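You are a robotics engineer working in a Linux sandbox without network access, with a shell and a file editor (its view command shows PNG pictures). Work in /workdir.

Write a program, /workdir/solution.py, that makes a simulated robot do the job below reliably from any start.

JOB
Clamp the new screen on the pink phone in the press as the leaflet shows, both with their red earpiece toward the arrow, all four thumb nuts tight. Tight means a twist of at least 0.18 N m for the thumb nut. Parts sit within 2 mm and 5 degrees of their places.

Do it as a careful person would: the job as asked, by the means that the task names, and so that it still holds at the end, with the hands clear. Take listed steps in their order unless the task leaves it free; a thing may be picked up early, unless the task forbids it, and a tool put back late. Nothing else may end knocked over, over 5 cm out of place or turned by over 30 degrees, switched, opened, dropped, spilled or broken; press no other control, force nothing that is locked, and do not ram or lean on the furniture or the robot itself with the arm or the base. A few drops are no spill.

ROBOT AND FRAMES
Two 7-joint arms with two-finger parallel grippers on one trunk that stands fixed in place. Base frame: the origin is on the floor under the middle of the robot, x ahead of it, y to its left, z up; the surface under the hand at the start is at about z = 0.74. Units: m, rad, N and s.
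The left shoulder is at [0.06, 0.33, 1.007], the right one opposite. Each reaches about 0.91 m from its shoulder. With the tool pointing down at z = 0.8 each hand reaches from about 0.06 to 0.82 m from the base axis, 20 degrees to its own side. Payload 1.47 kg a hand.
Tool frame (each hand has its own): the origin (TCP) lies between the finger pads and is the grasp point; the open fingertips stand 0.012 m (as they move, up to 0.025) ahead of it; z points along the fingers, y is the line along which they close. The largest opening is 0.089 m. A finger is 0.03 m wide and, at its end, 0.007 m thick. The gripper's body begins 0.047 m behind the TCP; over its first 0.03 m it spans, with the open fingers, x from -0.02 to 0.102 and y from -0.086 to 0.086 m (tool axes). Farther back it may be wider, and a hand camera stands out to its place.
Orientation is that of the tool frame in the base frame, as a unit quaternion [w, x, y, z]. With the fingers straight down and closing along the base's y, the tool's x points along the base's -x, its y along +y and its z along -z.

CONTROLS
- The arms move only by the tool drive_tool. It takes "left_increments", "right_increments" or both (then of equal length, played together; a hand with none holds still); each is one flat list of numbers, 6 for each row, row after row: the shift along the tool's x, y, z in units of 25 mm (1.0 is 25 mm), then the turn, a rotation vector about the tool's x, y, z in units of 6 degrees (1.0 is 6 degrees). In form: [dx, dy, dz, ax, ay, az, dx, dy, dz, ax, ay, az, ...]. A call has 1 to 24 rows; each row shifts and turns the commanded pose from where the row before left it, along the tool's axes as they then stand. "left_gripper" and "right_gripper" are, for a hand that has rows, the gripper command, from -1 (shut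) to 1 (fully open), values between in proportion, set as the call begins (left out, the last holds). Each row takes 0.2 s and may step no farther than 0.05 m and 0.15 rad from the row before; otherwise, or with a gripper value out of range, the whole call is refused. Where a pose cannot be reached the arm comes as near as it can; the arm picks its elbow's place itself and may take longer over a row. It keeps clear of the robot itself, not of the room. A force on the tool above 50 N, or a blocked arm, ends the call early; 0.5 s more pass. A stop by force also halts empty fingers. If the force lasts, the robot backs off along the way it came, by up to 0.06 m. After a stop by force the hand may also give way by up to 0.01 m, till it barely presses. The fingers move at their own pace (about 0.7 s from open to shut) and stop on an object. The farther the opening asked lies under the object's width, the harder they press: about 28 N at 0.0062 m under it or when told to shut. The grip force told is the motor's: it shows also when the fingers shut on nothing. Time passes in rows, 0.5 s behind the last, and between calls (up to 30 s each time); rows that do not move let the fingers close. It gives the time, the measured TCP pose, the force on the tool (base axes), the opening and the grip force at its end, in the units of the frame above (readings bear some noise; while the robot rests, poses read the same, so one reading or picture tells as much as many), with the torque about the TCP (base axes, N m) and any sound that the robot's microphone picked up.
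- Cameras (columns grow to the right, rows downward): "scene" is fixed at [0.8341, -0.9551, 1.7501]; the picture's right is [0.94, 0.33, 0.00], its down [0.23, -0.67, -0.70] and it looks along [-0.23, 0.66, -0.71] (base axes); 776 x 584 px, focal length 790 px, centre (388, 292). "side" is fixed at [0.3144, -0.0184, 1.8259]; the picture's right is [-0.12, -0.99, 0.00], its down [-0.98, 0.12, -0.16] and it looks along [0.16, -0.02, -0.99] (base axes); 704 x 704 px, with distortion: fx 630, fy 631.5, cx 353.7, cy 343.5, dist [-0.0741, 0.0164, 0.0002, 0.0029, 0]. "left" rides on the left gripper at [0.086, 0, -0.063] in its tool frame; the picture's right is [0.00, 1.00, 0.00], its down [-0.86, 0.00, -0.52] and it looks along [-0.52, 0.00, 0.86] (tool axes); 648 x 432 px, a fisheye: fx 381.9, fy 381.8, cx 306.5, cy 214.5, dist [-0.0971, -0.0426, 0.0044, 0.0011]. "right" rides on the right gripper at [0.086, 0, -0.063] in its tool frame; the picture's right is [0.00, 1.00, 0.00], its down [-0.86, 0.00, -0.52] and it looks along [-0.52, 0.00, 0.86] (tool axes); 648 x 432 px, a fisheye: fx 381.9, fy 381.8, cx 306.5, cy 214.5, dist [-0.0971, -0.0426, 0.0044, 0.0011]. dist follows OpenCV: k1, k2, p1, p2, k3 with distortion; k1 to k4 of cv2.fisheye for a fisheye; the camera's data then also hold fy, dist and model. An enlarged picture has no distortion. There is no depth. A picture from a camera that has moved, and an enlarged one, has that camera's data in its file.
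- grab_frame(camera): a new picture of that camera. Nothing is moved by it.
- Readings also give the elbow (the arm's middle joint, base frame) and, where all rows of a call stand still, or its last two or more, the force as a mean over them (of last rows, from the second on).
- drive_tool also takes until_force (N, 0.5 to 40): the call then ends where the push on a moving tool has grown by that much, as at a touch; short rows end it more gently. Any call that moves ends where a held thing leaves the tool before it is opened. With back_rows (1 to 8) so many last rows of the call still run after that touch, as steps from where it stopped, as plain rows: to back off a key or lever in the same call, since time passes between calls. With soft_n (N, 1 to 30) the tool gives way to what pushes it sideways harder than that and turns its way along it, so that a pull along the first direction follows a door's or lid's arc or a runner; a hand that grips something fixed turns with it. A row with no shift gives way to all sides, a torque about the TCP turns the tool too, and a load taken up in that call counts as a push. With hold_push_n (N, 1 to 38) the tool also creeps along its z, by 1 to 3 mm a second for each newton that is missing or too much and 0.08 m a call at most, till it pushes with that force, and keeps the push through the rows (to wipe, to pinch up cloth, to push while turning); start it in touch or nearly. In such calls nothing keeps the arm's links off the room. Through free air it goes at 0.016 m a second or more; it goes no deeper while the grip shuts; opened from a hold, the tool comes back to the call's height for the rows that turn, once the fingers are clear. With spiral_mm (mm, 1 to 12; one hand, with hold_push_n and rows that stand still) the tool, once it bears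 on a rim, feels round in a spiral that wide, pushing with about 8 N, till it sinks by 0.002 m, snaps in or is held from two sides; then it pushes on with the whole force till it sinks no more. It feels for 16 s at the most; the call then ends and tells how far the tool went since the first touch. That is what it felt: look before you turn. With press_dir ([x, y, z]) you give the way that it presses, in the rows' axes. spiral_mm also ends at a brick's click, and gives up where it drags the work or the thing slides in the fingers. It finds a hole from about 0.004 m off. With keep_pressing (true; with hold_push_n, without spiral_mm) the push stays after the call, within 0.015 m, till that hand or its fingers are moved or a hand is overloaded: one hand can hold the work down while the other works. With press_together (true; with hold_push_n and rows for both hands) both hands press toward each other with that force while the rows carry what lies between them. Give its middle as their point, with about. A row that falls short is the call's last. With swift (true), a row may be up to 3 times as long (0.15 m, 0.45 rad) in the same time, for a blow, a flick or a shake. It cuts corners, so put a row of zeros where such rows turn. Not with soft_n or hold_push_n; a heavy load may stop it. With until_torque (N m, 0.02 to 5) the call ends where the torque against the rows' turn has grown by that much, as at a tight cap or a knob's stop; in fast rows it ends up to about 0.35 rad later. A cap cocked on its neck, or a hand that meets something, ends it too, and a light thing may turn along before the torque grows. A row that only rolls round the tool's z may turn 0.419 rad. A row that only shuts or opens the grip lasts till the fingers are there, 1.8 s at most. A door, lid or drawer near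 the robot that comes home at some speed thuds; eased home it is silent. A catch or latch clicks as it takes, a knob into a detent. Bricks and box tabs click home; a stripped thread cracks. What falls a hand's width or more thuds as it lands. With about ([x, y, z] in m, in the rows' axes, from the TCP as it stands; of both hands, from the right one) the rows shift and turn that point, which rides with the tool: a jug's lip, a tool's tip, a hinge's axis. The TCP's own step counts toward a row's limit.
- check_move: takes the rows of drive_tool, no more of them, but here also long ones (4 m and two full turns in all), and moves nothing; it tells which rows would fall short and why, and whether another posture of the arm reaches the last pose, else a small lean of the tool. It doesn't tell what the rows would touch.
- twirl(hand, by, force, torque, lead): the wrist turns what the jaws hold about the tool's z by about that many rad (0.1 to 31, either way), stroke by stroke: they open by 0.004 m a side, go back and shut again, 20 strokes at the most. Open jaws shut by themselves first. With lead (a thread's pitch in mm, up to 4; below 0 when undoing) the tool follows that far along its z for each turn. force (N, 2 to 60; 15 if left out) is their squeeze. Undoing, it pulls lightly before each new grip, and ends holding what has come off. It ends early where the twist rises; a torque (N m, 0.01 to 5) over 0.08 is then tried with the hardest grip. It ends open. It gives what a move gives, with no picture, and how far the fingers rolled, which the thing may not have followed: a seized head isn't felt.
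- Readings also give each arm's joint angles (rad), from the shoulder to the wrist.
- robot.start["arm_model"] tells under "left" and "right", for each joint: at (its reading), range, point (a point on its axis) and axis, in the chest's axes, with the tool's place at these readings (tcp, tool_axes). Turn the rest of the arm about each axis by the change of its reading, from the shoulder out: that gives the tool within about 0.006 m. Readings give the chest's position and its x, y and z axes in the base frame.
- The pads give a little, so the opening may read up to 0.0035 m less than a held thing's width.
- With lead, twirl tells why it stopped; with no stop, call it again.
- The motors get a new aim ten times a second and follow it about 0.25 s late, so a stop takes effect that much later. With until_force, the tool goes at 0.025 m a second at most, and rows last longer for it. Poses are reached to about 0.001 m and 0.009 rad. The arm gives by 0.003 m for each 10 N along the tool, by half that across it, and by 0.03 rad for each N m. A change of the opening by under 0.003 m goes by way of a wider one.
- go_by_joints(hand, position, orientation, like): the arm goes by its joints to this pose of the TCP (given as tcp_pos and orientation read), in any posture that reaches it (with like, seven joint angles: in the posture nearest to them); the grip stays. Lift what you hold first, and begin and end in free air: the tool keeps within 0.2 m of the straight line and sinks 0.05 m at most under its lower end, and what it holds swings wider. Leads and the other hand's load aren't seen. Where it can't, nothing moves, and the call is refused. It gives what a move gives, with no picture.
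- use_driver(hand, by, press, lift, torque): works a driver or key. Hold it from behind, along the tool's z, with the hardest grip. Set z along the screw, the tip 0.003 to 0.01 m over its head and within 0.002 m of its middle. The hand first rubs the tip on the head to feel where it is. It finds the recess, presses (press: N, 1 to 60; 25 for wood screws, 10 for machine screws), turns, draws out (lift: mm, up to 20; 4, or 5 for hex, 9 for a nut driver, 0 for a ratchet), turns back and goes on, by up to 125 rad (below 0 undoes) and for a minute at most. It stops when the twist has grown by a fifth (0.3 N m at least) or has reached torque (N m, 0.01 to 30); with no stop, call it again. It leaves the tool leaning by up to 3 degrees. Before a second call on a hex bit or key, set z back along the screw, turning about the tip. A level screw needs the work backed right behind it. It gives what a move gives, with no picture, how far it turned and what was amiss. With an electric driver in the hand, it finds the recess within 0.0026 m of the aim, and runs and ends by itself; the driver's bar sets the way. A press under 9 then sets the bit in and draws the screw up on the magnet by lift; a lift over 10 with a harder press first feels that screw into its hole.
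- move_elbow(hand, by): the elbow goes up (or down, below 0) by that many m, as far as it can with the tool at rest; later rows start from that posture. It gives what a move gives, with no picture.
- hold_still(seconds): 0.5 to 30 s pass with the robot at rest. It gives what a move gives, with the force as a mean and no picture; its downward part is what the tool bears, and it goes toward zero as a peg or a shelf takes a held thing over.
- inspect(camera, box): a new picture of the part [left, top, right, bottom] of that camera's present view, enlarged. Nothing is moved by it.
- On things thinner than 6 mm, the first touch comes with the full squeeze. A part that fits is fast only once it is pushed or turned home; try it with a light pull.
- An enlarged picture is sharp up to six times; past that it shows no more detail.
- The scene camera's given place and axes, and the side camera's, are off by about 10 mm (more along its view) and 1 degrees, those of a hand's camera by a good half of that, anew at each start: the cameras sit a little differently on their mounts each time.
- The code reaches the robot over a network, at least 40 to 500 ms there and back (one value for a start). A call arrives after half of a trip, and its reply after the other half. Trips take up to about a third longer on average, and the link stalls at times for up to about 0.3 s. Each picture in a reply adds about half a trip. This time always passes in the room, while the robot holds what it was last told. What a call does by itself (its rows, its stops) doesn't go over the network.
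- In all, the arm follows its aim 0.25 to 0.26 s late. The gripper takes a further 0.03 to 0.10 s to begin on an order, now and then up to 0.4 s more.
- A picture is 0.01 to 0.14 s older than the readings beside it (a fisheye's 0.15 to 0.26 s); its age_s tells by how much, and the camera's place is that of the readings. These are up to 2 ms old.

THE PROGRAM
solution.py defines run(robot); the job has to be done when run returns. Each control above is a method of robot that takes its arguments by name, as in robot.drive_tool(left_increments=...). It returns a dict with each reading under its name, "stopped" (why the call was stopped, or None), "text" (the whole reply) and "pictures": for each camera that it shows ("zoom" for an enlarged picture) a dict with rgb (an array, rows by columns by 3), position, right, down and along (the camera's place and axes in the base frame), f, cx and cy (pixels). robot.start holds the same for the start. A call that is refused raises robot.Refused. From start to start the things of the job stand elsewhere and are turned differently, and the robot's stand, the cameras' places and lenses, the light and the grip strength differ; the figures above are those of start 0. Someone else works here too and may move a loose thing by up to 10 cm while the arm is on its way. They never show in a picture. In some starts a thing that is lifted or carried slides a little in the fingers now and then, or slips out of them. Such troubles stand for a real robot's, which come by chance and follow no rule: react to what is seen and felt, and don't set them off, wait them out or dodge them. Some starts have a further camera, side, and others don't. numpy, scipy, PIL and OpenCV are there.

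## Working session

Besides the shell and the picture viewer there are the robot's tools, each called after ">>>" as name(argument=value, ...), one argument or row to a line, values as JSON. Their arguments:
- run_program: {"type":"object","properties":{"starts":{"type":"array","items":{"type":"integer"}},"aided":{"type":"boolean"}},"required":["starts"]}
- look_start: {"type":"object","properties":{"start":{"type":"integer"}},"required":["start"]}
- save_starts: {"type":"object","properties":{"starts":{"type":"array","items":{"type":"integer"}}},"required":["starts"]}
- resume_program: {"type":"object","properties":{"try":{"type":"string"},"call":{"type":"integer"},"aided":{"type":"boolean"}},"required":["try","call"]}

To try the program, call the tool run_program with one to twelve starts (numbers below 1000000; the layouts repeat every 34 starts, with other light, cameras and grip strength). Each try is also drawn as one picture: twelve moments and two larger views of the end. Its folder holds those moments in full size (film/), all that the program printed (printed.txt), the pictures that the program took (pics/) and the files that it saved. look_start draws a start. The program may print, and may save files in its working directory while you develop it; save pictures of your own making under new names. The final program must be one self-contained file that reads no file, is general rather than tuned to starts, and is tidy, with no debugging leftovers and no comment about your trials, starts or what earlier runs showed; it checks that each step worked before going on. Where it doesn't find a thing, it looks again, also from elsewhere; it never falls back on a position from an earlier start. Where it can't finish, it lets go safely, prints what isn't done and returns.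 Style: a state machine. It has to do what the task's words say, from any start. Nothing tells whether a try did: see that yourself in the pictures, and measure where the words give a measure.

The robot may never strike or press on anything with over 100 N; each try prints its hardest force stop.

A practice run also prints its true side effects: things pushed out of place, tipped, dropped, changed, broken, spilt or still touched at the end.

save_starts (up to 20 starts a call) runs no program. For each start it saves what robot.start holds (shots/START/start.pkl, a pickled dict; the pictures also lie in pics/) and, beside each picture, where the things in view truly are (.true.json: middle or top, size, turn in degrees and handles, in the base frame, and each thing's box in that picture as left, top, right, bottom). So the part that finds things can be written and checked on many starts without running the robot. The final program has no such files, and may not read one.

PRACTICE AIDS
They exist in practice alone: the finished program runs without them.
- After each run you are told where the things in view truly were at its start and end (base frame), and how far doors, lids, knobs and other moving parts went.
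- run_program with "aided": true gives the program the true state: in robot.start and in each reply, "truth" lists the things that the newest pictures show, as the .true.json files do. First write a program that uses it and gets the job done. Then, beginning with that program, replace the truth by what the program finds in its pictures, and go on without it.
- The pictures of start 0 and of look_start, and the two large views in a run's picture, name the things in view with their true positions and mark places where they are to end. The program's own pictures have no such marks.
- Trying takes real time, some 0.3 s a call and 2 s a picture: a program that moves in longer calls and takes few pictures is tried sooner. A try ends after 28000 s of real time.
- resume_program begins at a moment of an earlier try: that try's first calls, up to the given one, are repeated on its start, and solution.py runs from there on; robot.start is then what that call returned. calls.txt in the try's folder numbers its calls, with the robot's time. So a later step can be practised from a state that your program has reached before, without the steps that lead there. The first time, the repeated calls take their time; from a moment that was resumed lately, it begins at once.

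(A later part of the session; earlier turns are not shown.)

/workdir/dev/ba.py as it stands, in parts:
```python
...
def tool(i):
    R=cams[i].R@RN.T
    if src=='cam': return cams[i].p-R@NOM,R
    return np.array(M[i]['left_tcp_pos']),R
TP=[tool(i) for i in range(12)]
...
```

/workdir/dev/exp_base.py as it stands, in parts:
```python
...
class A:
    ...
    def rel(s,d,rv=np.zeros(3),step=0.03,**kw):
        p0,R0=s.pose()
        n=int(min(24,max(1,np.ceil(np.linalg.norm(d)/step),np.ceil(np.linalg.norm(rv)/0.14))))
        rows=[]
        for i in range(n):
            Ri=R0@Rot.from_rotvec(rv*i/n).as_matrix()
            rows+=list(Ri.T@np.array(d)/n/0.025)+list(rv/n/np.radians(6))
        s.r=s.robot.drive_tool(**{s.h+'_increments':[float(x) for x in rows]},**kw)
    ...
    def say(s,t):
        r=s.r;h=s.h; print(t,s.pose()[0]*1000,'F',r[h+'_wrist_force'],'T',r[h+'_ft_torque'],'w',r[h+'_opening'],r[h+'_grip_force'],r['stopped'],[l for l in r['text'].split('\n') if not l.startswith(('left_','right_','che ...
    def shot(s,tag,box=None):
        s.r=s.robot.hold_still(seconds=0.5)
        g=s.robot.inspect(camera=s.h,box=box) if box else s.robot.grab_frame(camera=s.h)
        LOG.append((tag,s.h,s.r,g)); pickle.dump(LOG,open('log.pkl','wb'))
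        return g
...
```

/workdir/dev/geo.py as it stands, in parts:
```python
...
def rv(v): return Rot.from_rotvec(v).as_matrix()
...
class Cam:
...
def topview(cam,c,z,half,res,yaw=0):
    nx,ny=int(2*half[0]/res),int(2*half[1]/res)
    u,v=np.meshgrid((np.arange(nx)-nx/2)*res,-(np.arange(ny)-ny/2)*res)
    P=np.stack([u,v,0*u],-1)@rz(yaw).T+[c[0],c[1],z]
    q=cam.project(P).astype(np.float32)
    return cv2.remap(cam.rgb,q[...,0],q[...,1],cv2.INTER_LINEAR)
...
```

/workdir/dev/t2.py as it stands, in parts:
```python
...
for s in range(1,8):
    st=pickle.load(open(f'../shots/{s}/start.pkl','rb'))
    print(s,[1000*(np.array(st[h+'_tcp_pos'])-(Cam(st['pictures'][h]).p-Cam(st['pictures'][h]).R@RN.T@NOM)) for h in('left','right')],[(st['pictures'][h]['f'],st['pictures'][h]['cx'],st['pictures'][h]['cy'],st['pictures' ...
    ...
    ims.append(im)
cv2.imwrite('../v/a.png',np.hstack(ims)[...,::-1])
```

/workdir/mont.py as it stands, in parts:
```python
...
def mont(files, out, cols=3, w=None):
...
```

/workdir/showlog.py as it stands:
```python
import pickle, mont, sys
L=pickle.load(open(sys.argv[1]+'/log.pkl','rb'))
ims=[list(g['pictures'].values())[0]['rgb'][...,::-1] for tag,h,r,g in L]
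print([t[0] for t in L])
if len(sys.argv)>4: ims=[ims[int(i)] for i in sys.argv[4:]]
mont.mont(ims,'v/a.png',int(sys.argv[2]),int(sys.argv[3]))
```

View /workdir/v/a.png

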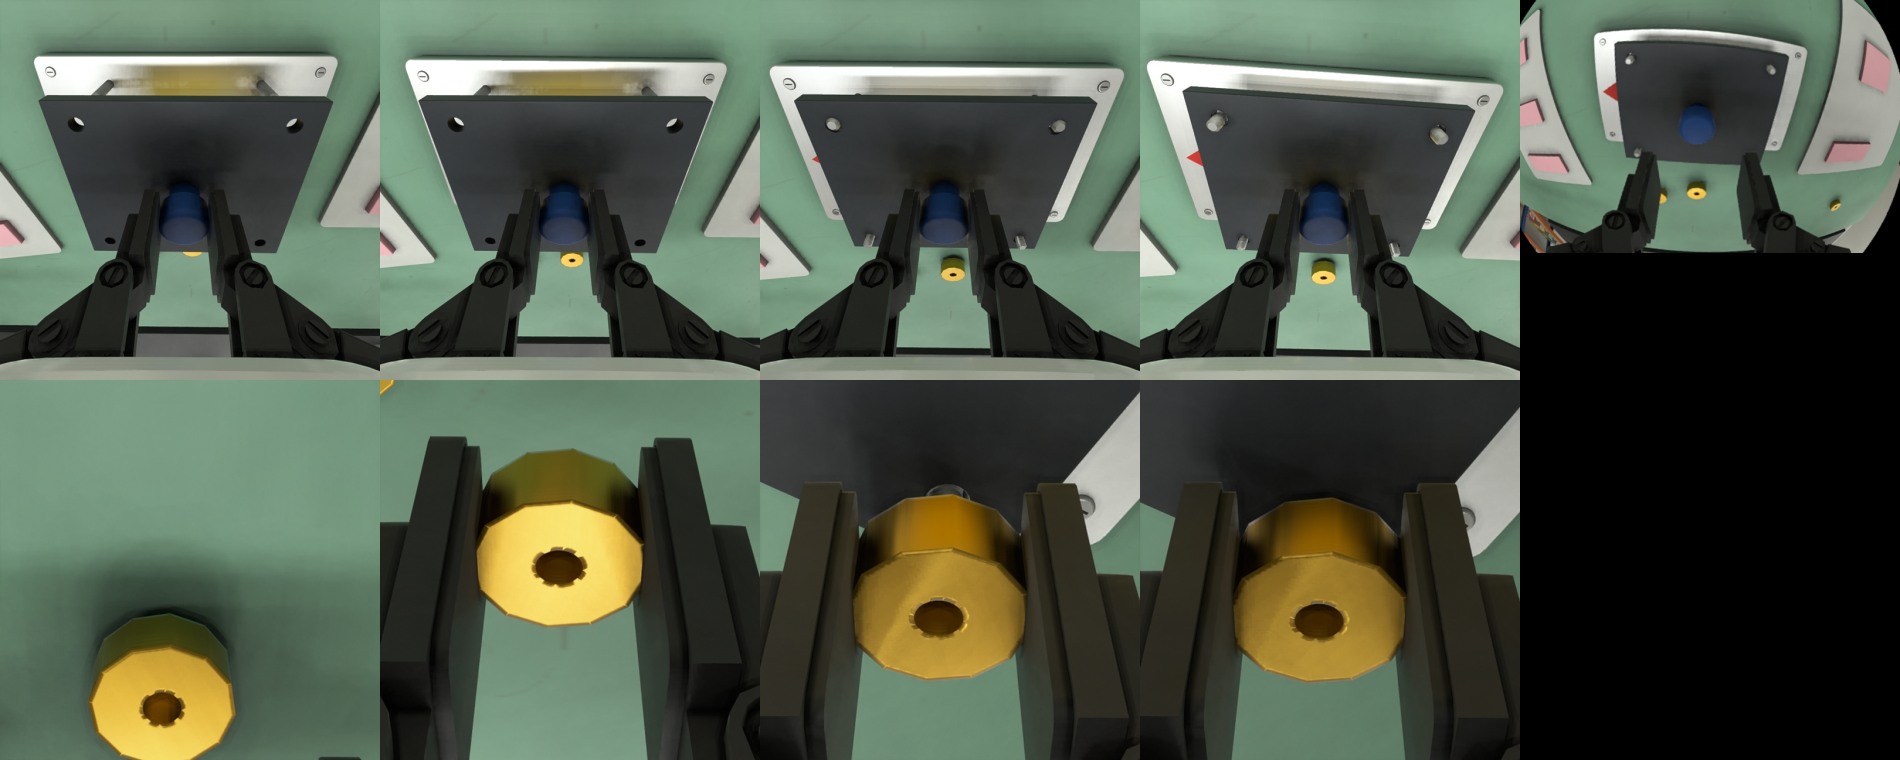

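```bash
cd /workdir; cat dev/exp_base.py - > solution.py <<'EOF'
C=np.array([0.5805,0.0446,0.7522])
def tn(a,tag):
    g=a.shot(tag,[200,180,420,400])
    for t in g['truth']:
        if ('nut' in t['name'] and t['centre'][2]>0.77) or 'plate' in t['name']: print('     ',t['name'],t['centre'],t['yaw'],t['tilt'],t['foot_top_z'])
def run(robot):
    a=A(robot,'right')
    a.rel([0,0,0],hold_push_n=5); a.say('push'); tn(a,'push')
    for by,tq in ((3,0.05),(12,0.05),(31,0.25),(31,0.25),(3,0.25)):
        t=time.time()
        a.r=robot.twirl(hand='right',by=by,lead=1.0,torque=tq,force=15); print('real',time.time()-t); a.say('twirl'); print([ (k,v) for k,v in a.r.items() if not k.startswith(('left_','right_','chest','text'))], a.r['right_joint angles'])
        tn(a,'twirl')
EOF
```

```text
(no output)
```

>>> resume_program(
  try="008_start0",
  call=235,
  aided=true,
)

```text
start 0: the program ran to its end; ended at 453 s after 20 calls; force stops 0; side effects: none; picture: runs/009_start0/film.png
truly, at the start (base frame, m): green silicone pad middle [0.545, 0.295, 0.755], turned -82.0 degrees; open pink phone middle [0.636, 0.311, 0.757], turned -76.0 degrees; new screen middle [0.455, 0.28, 0.754], turned -82.0 degrees; yellow foam pad middle [0.515, -0.185, 0.757], turned -88.0 degrees; pressure plate middle [0.639, -0.378, 0.761], turned -162.0 degrees; thumb nut middle [0.373, -0.244, 0.747], turned 63.0 degrees; thumb nut middle [0.424, 0.089, 0.747], turned 87.0 degrees; thumb nut middle [0.848, -0.223, 0.747], turned -32.0 degrees; thumb nut middle [0.441, 0.036, 0.747], turned -156.0 degrees; long parts board middle [0.545, 0.295, 0.746], turned -80.0 degrees; square parts board middle [0.6, -0.225, 0.746], turned -90.0 degrees; headphone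 jack middle [0.502, 0.678, 0.756], turned -91.0 degrees; earpiece middle [0.564, 0.678, 0.756], turned -91.0 degrees; fingerprint reader middle [0.626, 0.678, 0.755], turned -92.0 degrees; selfie camera middle [0.688, 0.678, 0.756], turned -91.0 degrees
truly, at the end (base frame, m): green silicone pad middle [0.58, 0.045, 0.754], turned -90.0 degrees; open pink phone middle [0.58, 0.045, 0.761], turned -90.0 degrees; new screen middle [0.58, 0.045, 0.766], turned -90.0 degrees; yellow foam pad middle [0.581, 0.045, 0.773], turned -90.0 degrees; pressure plate middle [0.577, 0.044, 0.798], turned 90.0 degrees; thumb nut middle [0.373, -0.244, 0.747], turned 63.0 degrees; thumb nut middle [0.424, 0.089, 0.747], turned 87.0 degrees; thumb nut middle [0.848, -0.223, 0.747], turned -32.0 degrees; thumb nut middle [0.536, -0.007, 0.79], turned 176.0 degrees; square parts board middle [0.6, -0.225, 0.746], turned -90.0 degrees; long parts board middle [0.545, 0.295, 0.746], turned -80.0 degrees; leaflet middle [0.861, 0.046, 0.873], turned -88.0 degrees; headphone jack middle [0.502, 0.678, 0.756], turned -91.0 degrees
.79] 176.0 0 [0.782, 0.797]
real 9.086791515350342
twirl [537.53  -7.42 810.63] F [-0.6, 0.0, 0.1] T [0.01, 0.0, -0.01] w 0.037 0.0 the twist at the wrist rose to the torque asked for ['fingers rolled: 0.0', 'strokes: 2', 'stopped: the twist at the wrist rose to the torque asked for']
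[('stopped', 'the twist at the wrist rose to the torque asked for'), ('clock', 452.2), ('fingers rolled', 0.0), ('strokes', 2), ('truth', [{'name': 'green silicone pad', 'centre': [0.58, 0.045, 0.754], 'size': [0.118, 0.058, 0.005], 'yaw': -90.0, 'tilt': 0, 'foot_top_z': [0.752, 0.757]}, {'name': 'open pink phone', 'centre': [0.58, 0.045, 0.761], 'size': [0.118, 0.058, 0.008], 'yaw': -90.0, 'tilt': 0, 'foot_top_z': [0.757, 0.765]}, {'name': 'new screen', 'centre': [0.58, 0.045, 0.766], 'size': [0.118, 0.058, 0.003], 'yaw': -90.0, 'tilt': 0, 'foot_top_z': [0.765, 0.768]}, {'name': 'yellow foam pad', 'centre': [0.581, 0.045, 0.773], 'size': [0.118, 0.058, 0.008], 'yaw': -90.0, 'tilt': 2, 'foot_top_z': [0.768, 0.778]}, {'name': 'pressure plate', 'centre': [0.577, 0.044, 0.798], 'size': [0.132, 0.112, 0.034], 'yaw': 90.0, 'tilt': 11, 'foot_top_z': [0.771, 0.826]}, {'name': 'thumb nut', 'centre': [0.373, -0.244, 0.747], 'size': [0.026, 0.026, 0.015], 'yaw': 63.0, 'tilt': 0, 'foot_top_z': [0.74, 0.755]}, {'name': 'thumb nut', 'centre': [0.424, 0.089, 0.747], 'size': [0.026, 0.026, 0.015], 'yaw': 87.0, 'tilt': 0, 'foot_top_z': [0.74, 0.755]}, {'name': 'thumb nut', 'centre': [0.848, -0.223, 0.747], 'size': [0.026, 0.026, 0.015], 'yaw': -32.0, 'tilt': 0, 'foot_top_z': [0.74, 0.755]}, {'name': 'thumb nut', 'centre': [0.536, -0.007, 0.79], 'size': [0.026, 0.026, 0.015], 'yaw': 176.0, 'tilt': 0, 'foot_top_z': [0.782, 0.797]}, {'name': 'square parts board', 'centre': [0.6, -0.225, 0.746], 'size': [0.25, 0.26, 0.013], 'yaw': -90.0, 'tilt': 0, 'foot_top_z': [0.74, 0.753]}, {'name': 'long parts board', 'centre': [0.545, 0.295, 0.746], 'size': [0.16, 0.28, 0.013], 'yaw': -80.0, 'tilt': 0, 'foot_top_z': [0.74, 0.753]}, {'name': 'leaflet', 'centre': [0.861, 0.046, 0.873], 'size': [0.42, 0.193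, 0.265], 'yaw': -88.0, 'tilt': 0, 'foot_top_z': [0.74, 1.005]}, {'name': 'headphone jack', 'centre': [0.502, 0.678, 0.756], 'size': [0.013, 0.009, 0.005], 'yaw': -91.0, 'tilt': 0, 'foot_top_z': [0.753, 0.758]}]), ('pictures', {})] [0.473, 0.548, 0.145, 1.765, -0.115, 0.845, 0.379]
      pressure plate [0.577, 0.044, 0.798] 90.0 11 [0.771, 0.826]
      thumb nut [0.536, -0.007, 0.79] 176.0 0 [0.782, 0.797]
```

```bash
cd /workdir; D=$(ls -d runs/* | tail -1); echo $D; cut -c1-600 $D/printed.txt | sed 's/  */ /g' | head -16
```

```text
runs/009_start0
push [537.33 -7.62 817.53] F [-1.4, -4.3, 3.2] T [0.03, 0.09, 0.02] w 0.0238 27.8 None []
 pressure plate [0.581, 0.045, 0.793] 90.0 0 [0.776, 0.81]
 thumb nut [0.536, -0.007, 0.797] -128.0 0 [0.79, 0.805]
real 8.253317832946777
twirl [535.23 -7.52 815.23] F [0.1, 0.3, 0.7] T [0.04, 0.02, -0.02] w 0.0373 0.1 None ['fingers rolled: 3.002', 'strokes: 2']
[('stopped', None), ('clock', 255.4), ('fingers rolled', 3.002), ('strokes', 2), ('truth', [{'name': 'green silicone pad', 'centre': [0.58, 0.045, 0.754], 'size': [0.118, 0.058, 0.005], 'yaw': -90.0, 'tilt': 0, 'foot_top_z': [0.752, 0.757]}, {'name': 'open pink phone', 'centre': [0.58, 0.045, 0.761], 'size': [0.118, 0.058, 0.008], 'yaw': -90.0, 'tilt': 0, 'foot_top_z': [0.757, 0.765]}, {'name': 'new screen', 'centre': [0.58, 0.045, 0.766], 'size': [0.118, 0.058, 0.003], 'yaw': -90.0, 'tilt': 0, 'foot_top_z': [0.765, 0.768]}, {'name': 'yellow foam pad', 'centre': [0.58, 0.045, 0.772], 'size': [
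 pressure plate [0.581, 0.045, 0.793] 90.0 0 [0.776, 0.81]
 thumb nut [0.536, -0.007, 0.797] 60.0 0 [0.789, 0.804]
real 53.67042589187622
twirl [536.53 -7.92 813.73] F [0.3, 0.0, 0.4] T [-0.01, -0.01, 0.02] w 0.0373 0.1 None ['fingers rolled: 12.008', 'strokes: 6']
[('stopped', None), ('clock', 313.5), ('fingers rolled', 12.008), ('strokes', 6), ('truth', [{'name': 'green silicone pad', 'centre': [0.58, 0.045, 0.754], 'size': [0.118, 0.058, 0.005], 'yaw': -90.0, 'tilt': 0, 'foot_top_z': [0.752, 0.757]}, {'name': 'open pink phone', 'centre': [0.58, 0.045, 0.761], 'size': [0.118, 0.058, 0.008], 'yaw': -90.0, 'tilt': 0, 'foot_top_z': [0.757, 0.765]}, {'name': 'new screen', 'centre': [0.58, 0.045, 0.766], 'size': [0.118, 0.058, 0.003], 'yaw': -90.0, 'tilt': 0, 'foot_top_z': [0.765, 0.768]}, {'name': 'yellow foam pad', 'centre': [0.58, 0.045, 0.772], 'size': 
 pressure plate [0.581, 0.045, 0.793] 90.0 0 [0.776, 0.81]
 thumb nut [0.536, -0.007, 0.795] 93.0 0 [0.787, 0.802]
real 53.105374574661255
twirl [536.23 -7.92 811.53] F [0.3, 0.4, -0.2] T [-0.05, -0.02, -0.03] w 0.0373 0.2 None ['fingers rolled: 16.406', 'strokes: 6']
[('stopped', None), ('clock', 374.5), ('fingers rolled', 16.406), ('strokes', 6), ('truth', [{'name': 'green silicone pad', 'centre': [0.58, 0.045, 0.754], 'size': [0.118, 0.058, 0.005], 'yaw': -90.0, 'tilt': 0, 'foot_top_z': [0.752, 0.757]}, {'name': 'open pink phone', 'centre': [0.58, 0.045, 0.761], 'size': [0.118, 0.058, 0.008], 'yaw': -90.0, 'tilt': 0, 'foot_top_z': [0.757, 0.765]}, {'name': 'new screen', 'centre': [0.58, 0.045, 0.766], 'size': [0.118, 0.058, 0.003], 'yaw': -90.0, 'tilt': 0, 'foot_top_z': [0.765, 0.768]}, {'name': 'yellow foam pad', 'centre': [0.58, 0.045, 0.772], 'size': 
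```

```bash
cd /workdir; D=runs/009_start0; grep -v "^\[('stopped" $D/printed.txt | cut -c1-250 | sed 's/  */ /g' | tail -n +12; cat $D/calls.txt | tail -20 | tr '\n' ';'; python3 showlog.py $D 6 320
```

```text
real 53.105374574661255
twirl [536.23 -7.92 811.53] F [0.3, 0.4, -0.2] T [-0.05, -0.02, -0.03] w 0.0373 0.2 None ['fingers rolled: 16.406', 'strokes: 6']
 pressure plate [0.581, 0.045, 0.793] 90.0 0 [0.776, 0.81]
 thumb nut [0.536, -0.007, 0.792] -126.0 0 [0.785, 0.8]
real 56.60598969459534
twirl [537.13 -7.42 810.53] F [0.4, 0.4, -0.8] T [0.02, 0.0, -0.02] w 0.0377 0.1 the twist at the wrist rose to the torque asked for ['fingers rolled: 13.648', 'strokes: 7', 'stopped: the twist at the wrist rose to the torque asked for']
 pressure plate [0.577, 0.044, 0.798] 90.0 11 [0.771, 0.826]
 thumb nut [0.536, -0.007, 0.79] 176.0 0 [0.782, 0.797]
real 9.086791515350342
twirl [537.53 -7.42 810.63] F [-0.6, 0.0, 0.1] T [0.01, 0.0, -0.01] w 0.037 0.0 the twist at the wrist rose to the torque asked for ['fingers rolled: 0.0', 'strokes: 2', 'stopped: the twist at the wrist rose to the torque asked for']
 pressure plate [0.577, 0.044, 0.798] 90.0 11 [0.771, 0.826]
 thumb nut [0.536, -0.007, 0.79] 176.0 0 [0.782, 0.797]
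236 243.9 s hold_still;237 244.0 s grab_frame;238 244.8 s drive_tool;239 245.9 s hold_still;240 246.1 s inspect;241 255.4 s twirl;242 256.5 s hold_still;243 256.6 s inspect;244 313.5 s twirl;245 314.6 s hold_still;246 314.7 s inspect;247 374.5 s twirl;248 375.5 s hold_still;249 375.6 s inspect;250 440.2 s twirl;251 441.3 s hold_still;252 441.4 s inspect;253 452.2 s twirl;254 453.3 s hold_still;255 453.4 s inspect;['push', 'twirl', 'twirl', 'twirl', 'twirl', 'twirl']
```

View /workdir/v/a.png

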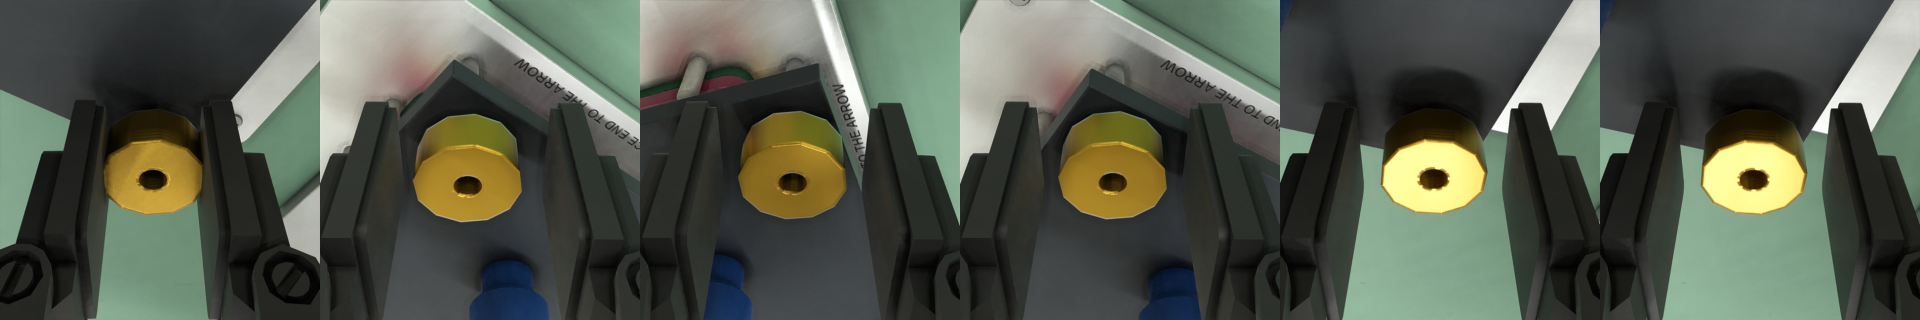

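View /workdir/runs/009_start0/film.png

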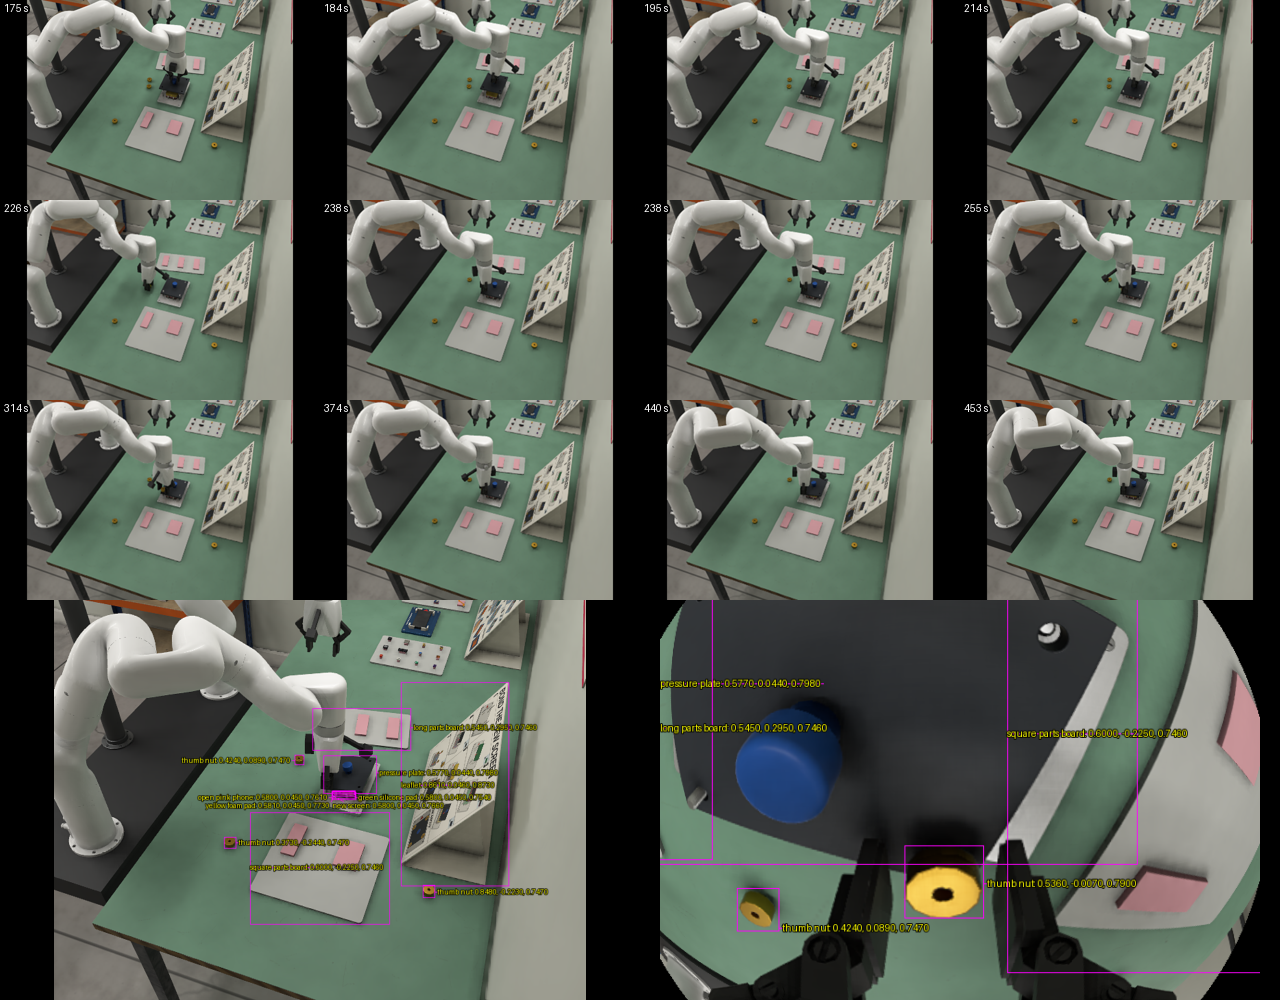

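```bash
cd /workdir/dev; cat > t3.py <<'EOF'
from geo import *
import json,glob
np.set_printoptions(suppress=True,precision=2,linewidth=200)
NOM=np.array([0.0862,0,-0.0632]); a=0.5175; RN=np.array([[0,1,0],[-0.8557,0,-a],[-a,0,0.8557]]).T
L=pickle.load(open('../runs/006_start0/log.pkl','rb'))
m=np.array([-1.04,-0.51,13.48,-7.35,-3.67,3.75])/1000
ims=[]
for tag,h,r,g in L:
    k,p=list(g['pictures'].items())[0]
    if k=='zoom' and tag in('phone hover','screen hover'):
        c=Cam(p); R=c.R@RN.T; c.p=np.array(r['left_tcp_pos'])+R@(NOM+m[:3]); c.R=R@rv(m[3:])@RN
        t=[t for t in g['truth'] if tag.split()[0] in t['name']][0]
        im=topview(c,t['centre'],t['foot_top_z'][1],(0.066,0.036),0.000125,np.radians(t['yaw']+180)).copy()
        for k in range(-6,7):
            x=int(528+k*80); cv2.line(im,(x,0),(x,12),(255,255,0)); cv2.putText(im,str(k*10),(x-12,26),0,0.4,(255,255,0))
        for k in range(-3,4):
            y=int(288-k*80); cv2.line(im,(0,y),(12,y),(255,255,0)); cv2.putText(im,str(k*10),(14,y+4),0,0.4,(255,255,0))
        ims.append(im)
cv2.imwrite('../v/a.png',np.vstack(ims)[...,::-1])
ims=[]
for s in range(17):
    st=pickle.load(open(f'../shots/{s}/start.pkl','rb'))
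    for h in('left','right'):
        im=topview(Cam(st['pictures'][h]),(0.65,0.18 if h=='left' else -0.12),0.745,(0.36,0.40),0.003,-np.pi/2)
        im=topview(Cam(st['pictures'][h]),(0.67,0.18 if h=='left' else -0.12),0.745,(0.40,0.38),0.0033,-np.pi/2).copy()
        cv2.putText(im,str(s),(3,14),0,0.5,(255,255,0)); ims.append(im[...,::-1])
import sys; sys.path.append('..'); import mont; mont.mont(ims[:32],'../v/b.png',8)
EOF
python3 t3.py
```

```text
(no output)
```

View /workdir/v/a.png

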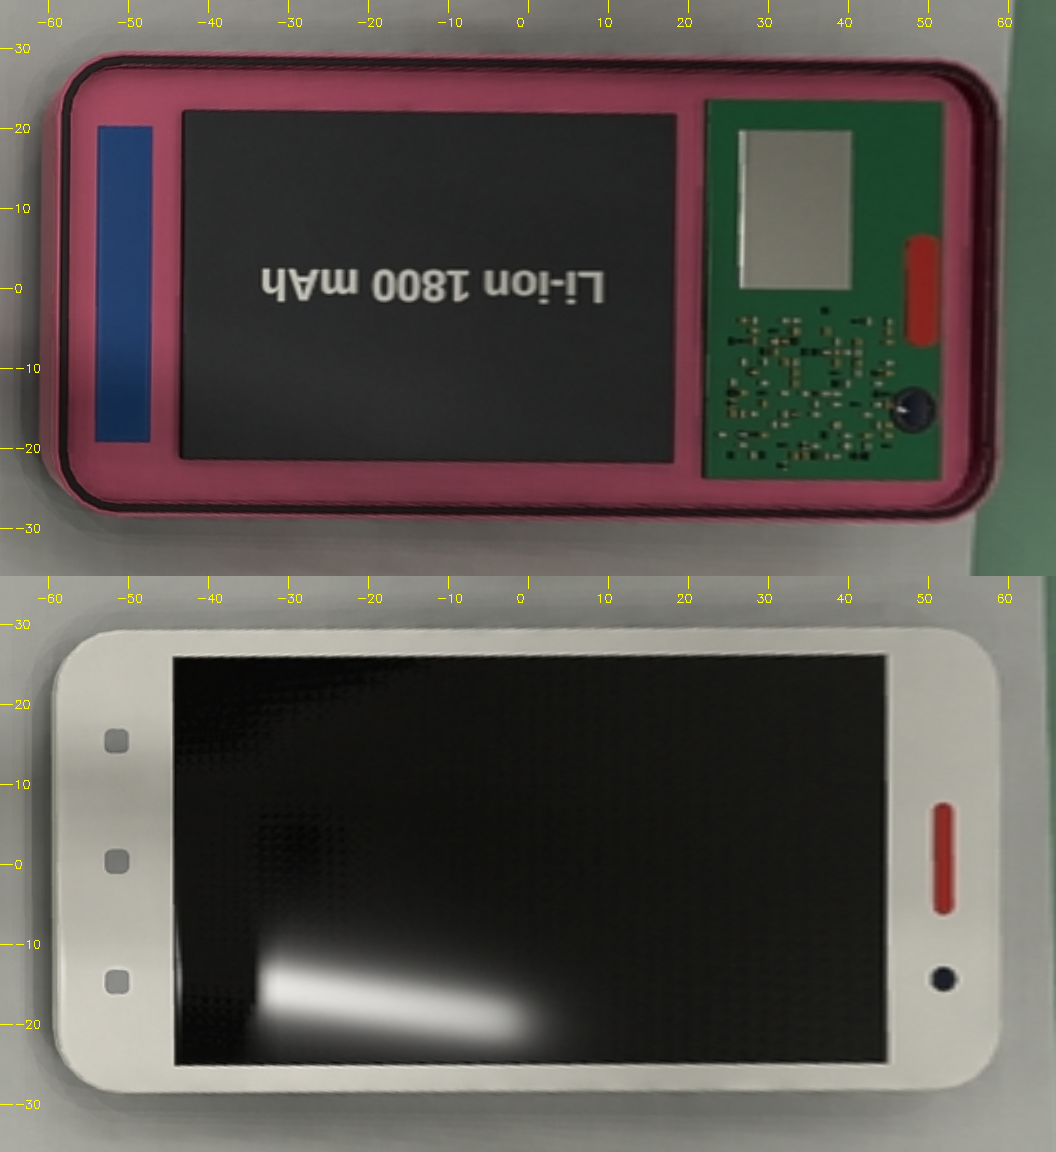

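View /workdir/v/b.png

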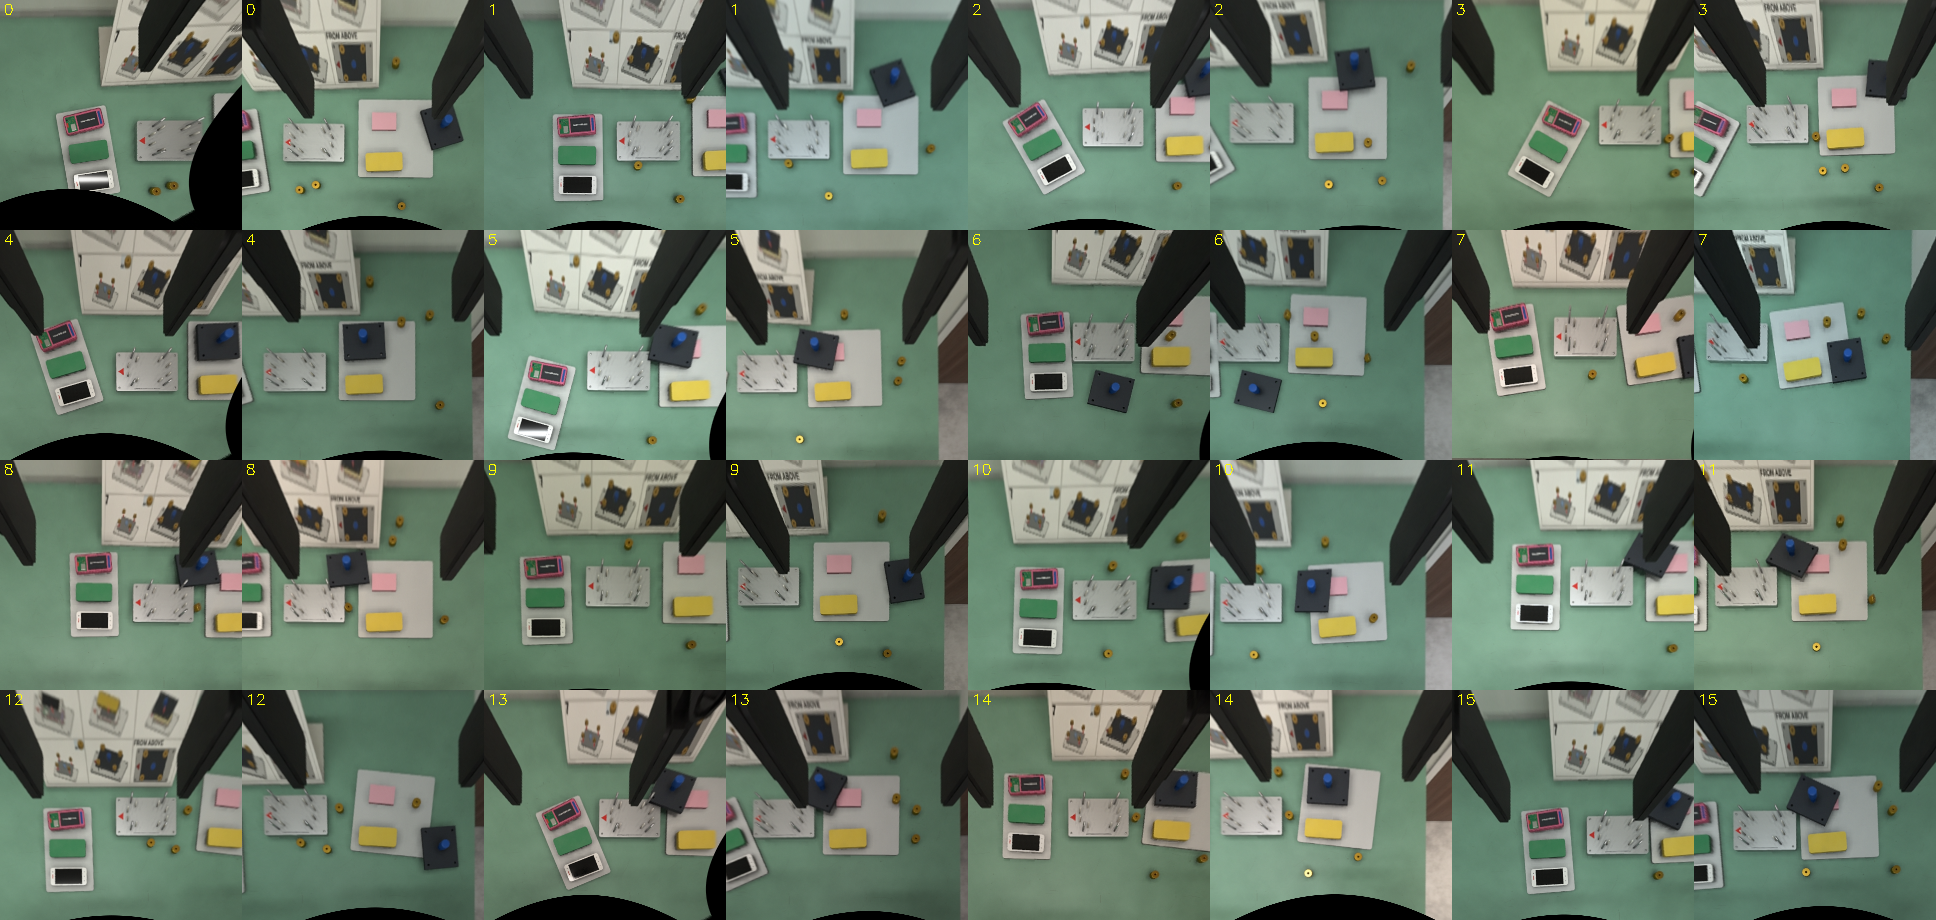

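```bash
cd /workdir && ls && ls dev runs shots && cat dev/geo.py && cat dev/exp_base.py
```

```text
dev
lay.py
mont.py
pics
runs
shots
showlog.py
solution.py
start0
v
dev:
ba.py
ba_grab.pkl
ba_zoom.pkl
exp_base.py
geo.py
t1.py
t2.py
t3.py

runs:
001_start0
003_start0
004_start0
005_start0
006_start0
007_start0
008_start0
009_start0

shots:
0
1
10
11
12
13
14
15
16
2
3
4
5
6
7
8
9
import numpy as np, cv2, pickle
from scipy.spatial.transform import Rotation as Rot
def rv(v): return Rot.from_rotvec(v).as_matrix()
def rz(a): return rv([0,0,a])
class Cam:
    def __init__(s,pic):
        s.rgb=pic['rgb']; s.p=np.array(pic['position'],float)
        M=np.array([pic['right'],pic['down'],pic['along']],float).T
        u,_,vt=np.linalg.svd(M); s.R=u@vt
        s.f=np.array([pic['f'],pic.get('fy',pic['f'])]); s.c=np.array([pic['cx'],pic['cy']])
        s.model=pic.get('model'); s.k=np.array(pic.get('dist',[0]*5),float)
    def pix(s,X):
        x=X[...,:2]/np.maximum(X[...,2:],1e-6)
        if s.model=='fisheye':
            r=np.maximum(np.hypot(X[...,0],X[...,1]),1e-12); t=np.minimum(np.arctan2(r,X[...,2]),1.2); t2=t*t; k=s.k
            x=X[...,:2]*(t*(1+t2*(k[0]+t2*(k[1]+t2*(k[2]+t2*k[3]))))/r)[...,None]
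        elif s.model:
            k=s.k; r2=(x*x).sum(-1); a=1+r2*(k[0]+r2*(k[1]+r2*k[4])); u,v=x[...,0],x[...,1]
            x=np.stack([u*a+2*k[2]*u*v+k[3]*(r2+2*u*u),v*a+k[2]*(r2+2*v*v)+2*k[3]*u*v],-1)
        return x*s.f+s.c
    def project(s,P): return s.pix((P-s.p)@s.R)
def topview(cam,c,z,half,res,yaw=0):
    nx,ny=int(2*half[0]/res),int(2*half[1]/res)
    u,v=np.meshgrid((np.arange(nx)-nx/2)*res,-(np.arange(ny)-ny/2)*res)
    P=np.stack([u,v,0*u],-1)@rz(yaw).T+[c[0],c[1],z]
    q=cam.project(P).astype(np.float32)
    return cv2.remap(cam.rgb,q[...,0],q[...,1],cv2.INTER_LINEAR)
def rrect(a,b,r,step=0.003,corners=True):
    P=[];N=[]
    for k,(hx,hy) in enumerate([(a,b),(b,a),(a,b),(b,a)]):
        Q=rz(k*np.pi/2)
        t=np.linspace(-(hy-r),hy-r,(24 if k%2==0 else 40))
        P.append(np.stack([hx+0*t,t,0*t],-1)@Q.T); N.append(np.tile(Q[:,0],(len(t),1)))
        if corners:
            an=np.radians([22,45,68]); n=np.stack([np.cos(an),np.sin(an),0*an],-1)
            P.append((n*r+[hx-r,hy-r,0])@Q.T); N.append(n@Q.T)
    return np.vstack(P),np.vstack(N)
def circle(c,r,n=16):
    an=np.arange(n)*2*np.pi/n; N=np.stack([np.cos(an),np.sin(an),0*an],-1)
    return N*r+c,N
def edges(cam,P,T,Nout,rad):
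    q=cam.project(P); t=cam.project(P+T*1e-4)-q; t/=np.linalg.norm(t,axis=1,keepdims=True)+1e-12
    n=np.stack([t[:,1],-t[:,0]],-1); o=cam.project(P+Nout*1e-4)-q
    n*=np.sign((n*o).sum(1))[:,None]
    s=np.arange(-rad-1,rad+1.01,0.5)
    g=(q[:,None,None]+s[None,:,None,None]*n[:,None,None]+np.array([-1,0,1])[None,None,:,None]*t[:,None,None]).astype(np.float32)
    im=cam.rgb.astype(np.float32)
    pr=cv2.remap(im,g[...,0].reshape(len(q),-1),g[...,1].reshape(len(q),-1),cv2.INTER_LINEAR).reshape(len(q),len(s),3,3).mean(2)
    d=np.linalg.norm(pr[:,2:]-pr[:,:-2],axis=-1); s=s[1:-1]
    k=np.argmax(d[:,1:-1],1)+1; i=np.arange(len(q)); a,b,c=d[i,k-1],d[i,k],d[i,k+1]
    off=s[k]+0.5*np.clip(0.5*(a-c)/np.minimum(a-2*b+c,-1e-6),-1,1)
    H,W=im.shape[:2]
    ok=(b>8)&(b>=a)&(b>=c)&(q[:,0]>rad)&(q[:,1]>rad)&(q[:,0]<W-rad)&(q[:,1]<H-rad)
    return q+off[:,None]*n,n,ok
import numpy as np, pickle, time
from scipy.spatial.transform import Rotation as Rot
np.set_printoptions(suppress=True,precision=2,linewidth=200)
NOM=np.array([0.0862,0,-0.0632]); RN=np.array([[0,1,0],[-0.8557,0,-.5175],[-.5175,0,0.8557]]).T
def down(yaw,tilt=0,roll=0):
    return Rot.from_euler('z',yaw,degrees=True).as_matrix()@np.diag([-1.,1,-1])@Rot.from_euler('yx',[tilt,roll],degrees=True).as_matrix()
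def tip(w): return 0.055*np.cos(np.arcsin((w/2-0.0089)/0.055))-0.0298
LOG=[]
class A:
    def __init__(s,robot,h):
        s.robot=robot; s.h=h; s.r=robot.hold_still(seconds=0.5); s.bias=0
        pic=robot.grab_frame(camera=h)['pictures'][h]; p,R=s.pose(); s.bias=p-(pic['position']-R@NOM)
    def pose(s):
        q=s.r[s.h+'_orientation']; return np.array(s.r[s.h+'_tcp_pos'])-s.bias, Rot.from_quat([q[1],q[2],q[3],q[0]]).as_matrix()
    def rel(s,d,rv=np.zeros(3),step=0.03,**kw):
        p0,R0=s.pose()
        n=int(min(24,max(1,np.ceil(np.linalg.norm(d)/step),np.ceil(np.linalg.norm(rv)/0.14))))
        rows=[]
        for i in range(n):
            Ri=R0@Rot.from_rotvec(rv*i/n).as_matrix()
            rows+=list(Ri.T@np.array(d)/n/0.025)+list(rv/n/np.radians(6))
        s.r=s.robot.drive_tool(**{s.h+'_increments':[float(x) for x in rows]},**kw)
    def go(s,p,R=None,tol=None,**kw):
        p=np.array(p,float)
        for k in range(10):
            p0,R0=s.pose(); R=R0 if R is None else R; rv=Rot.from_matrix(R0.T@R).as_rotvec()
            if k and np.linalg.norm((p-p0)*[1,1,.5])<tol and np.linalg.norm(rv)<0.007: break
            g=1 if k==0 else 0.8
            s.rel((p-p0)*g,rv*g,**kw)
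            if s.r['stopped']: print('STOP',s.r['stopped'])
            if tol is None: return
        print('  settled',k,(s.pose()[0]-p)*1000,rv*1000)
    def grip(s,w):
        s.r=s.robot.drive_tool(**{s.h+'_increments':[0.]*6,s.h+'_gripper':float(np.clip(2*w/0.0889-1,-1,1))}); s.say('grip')
    def say(s,t):
        r=s.r;h=s.h; print(t,s.pose()[0]*1000,'F',r[h+'_wrist_force'],'T',r[h+'_ft_torque'],'w',r[h+'_opening'],r[h+'_grip_force'],r['stopped'],[l for l in r['text'].split('\n') if not l.startswith(('left_','right_','chest','clock','left joints','right joints'))])
    def shot(s,tag,box=None):
        s.r=s.robot.hold_still(seconds=0.5)
        g=s.robot.inspect(camera=s.h,box=box) if box else s.robot.grab_frame(camera=s.h)
        LOG.append((tag,s.h,s.r,g)); pickle.dump(LOG,open('log.pkl','wb'))
        return g
C=np.array([0.5790,0.0452,0.7522]); YAW=89.96
def stud(i,j): return C+Rot.from_euler('z',YAW,degrees=True).apply([0.052*i,0.044*j,0.038])
def truth(g,*names):
    for t in g.get('truth',[]):
        if any(n in t['name'] for n in names): print('   truth',t)
```

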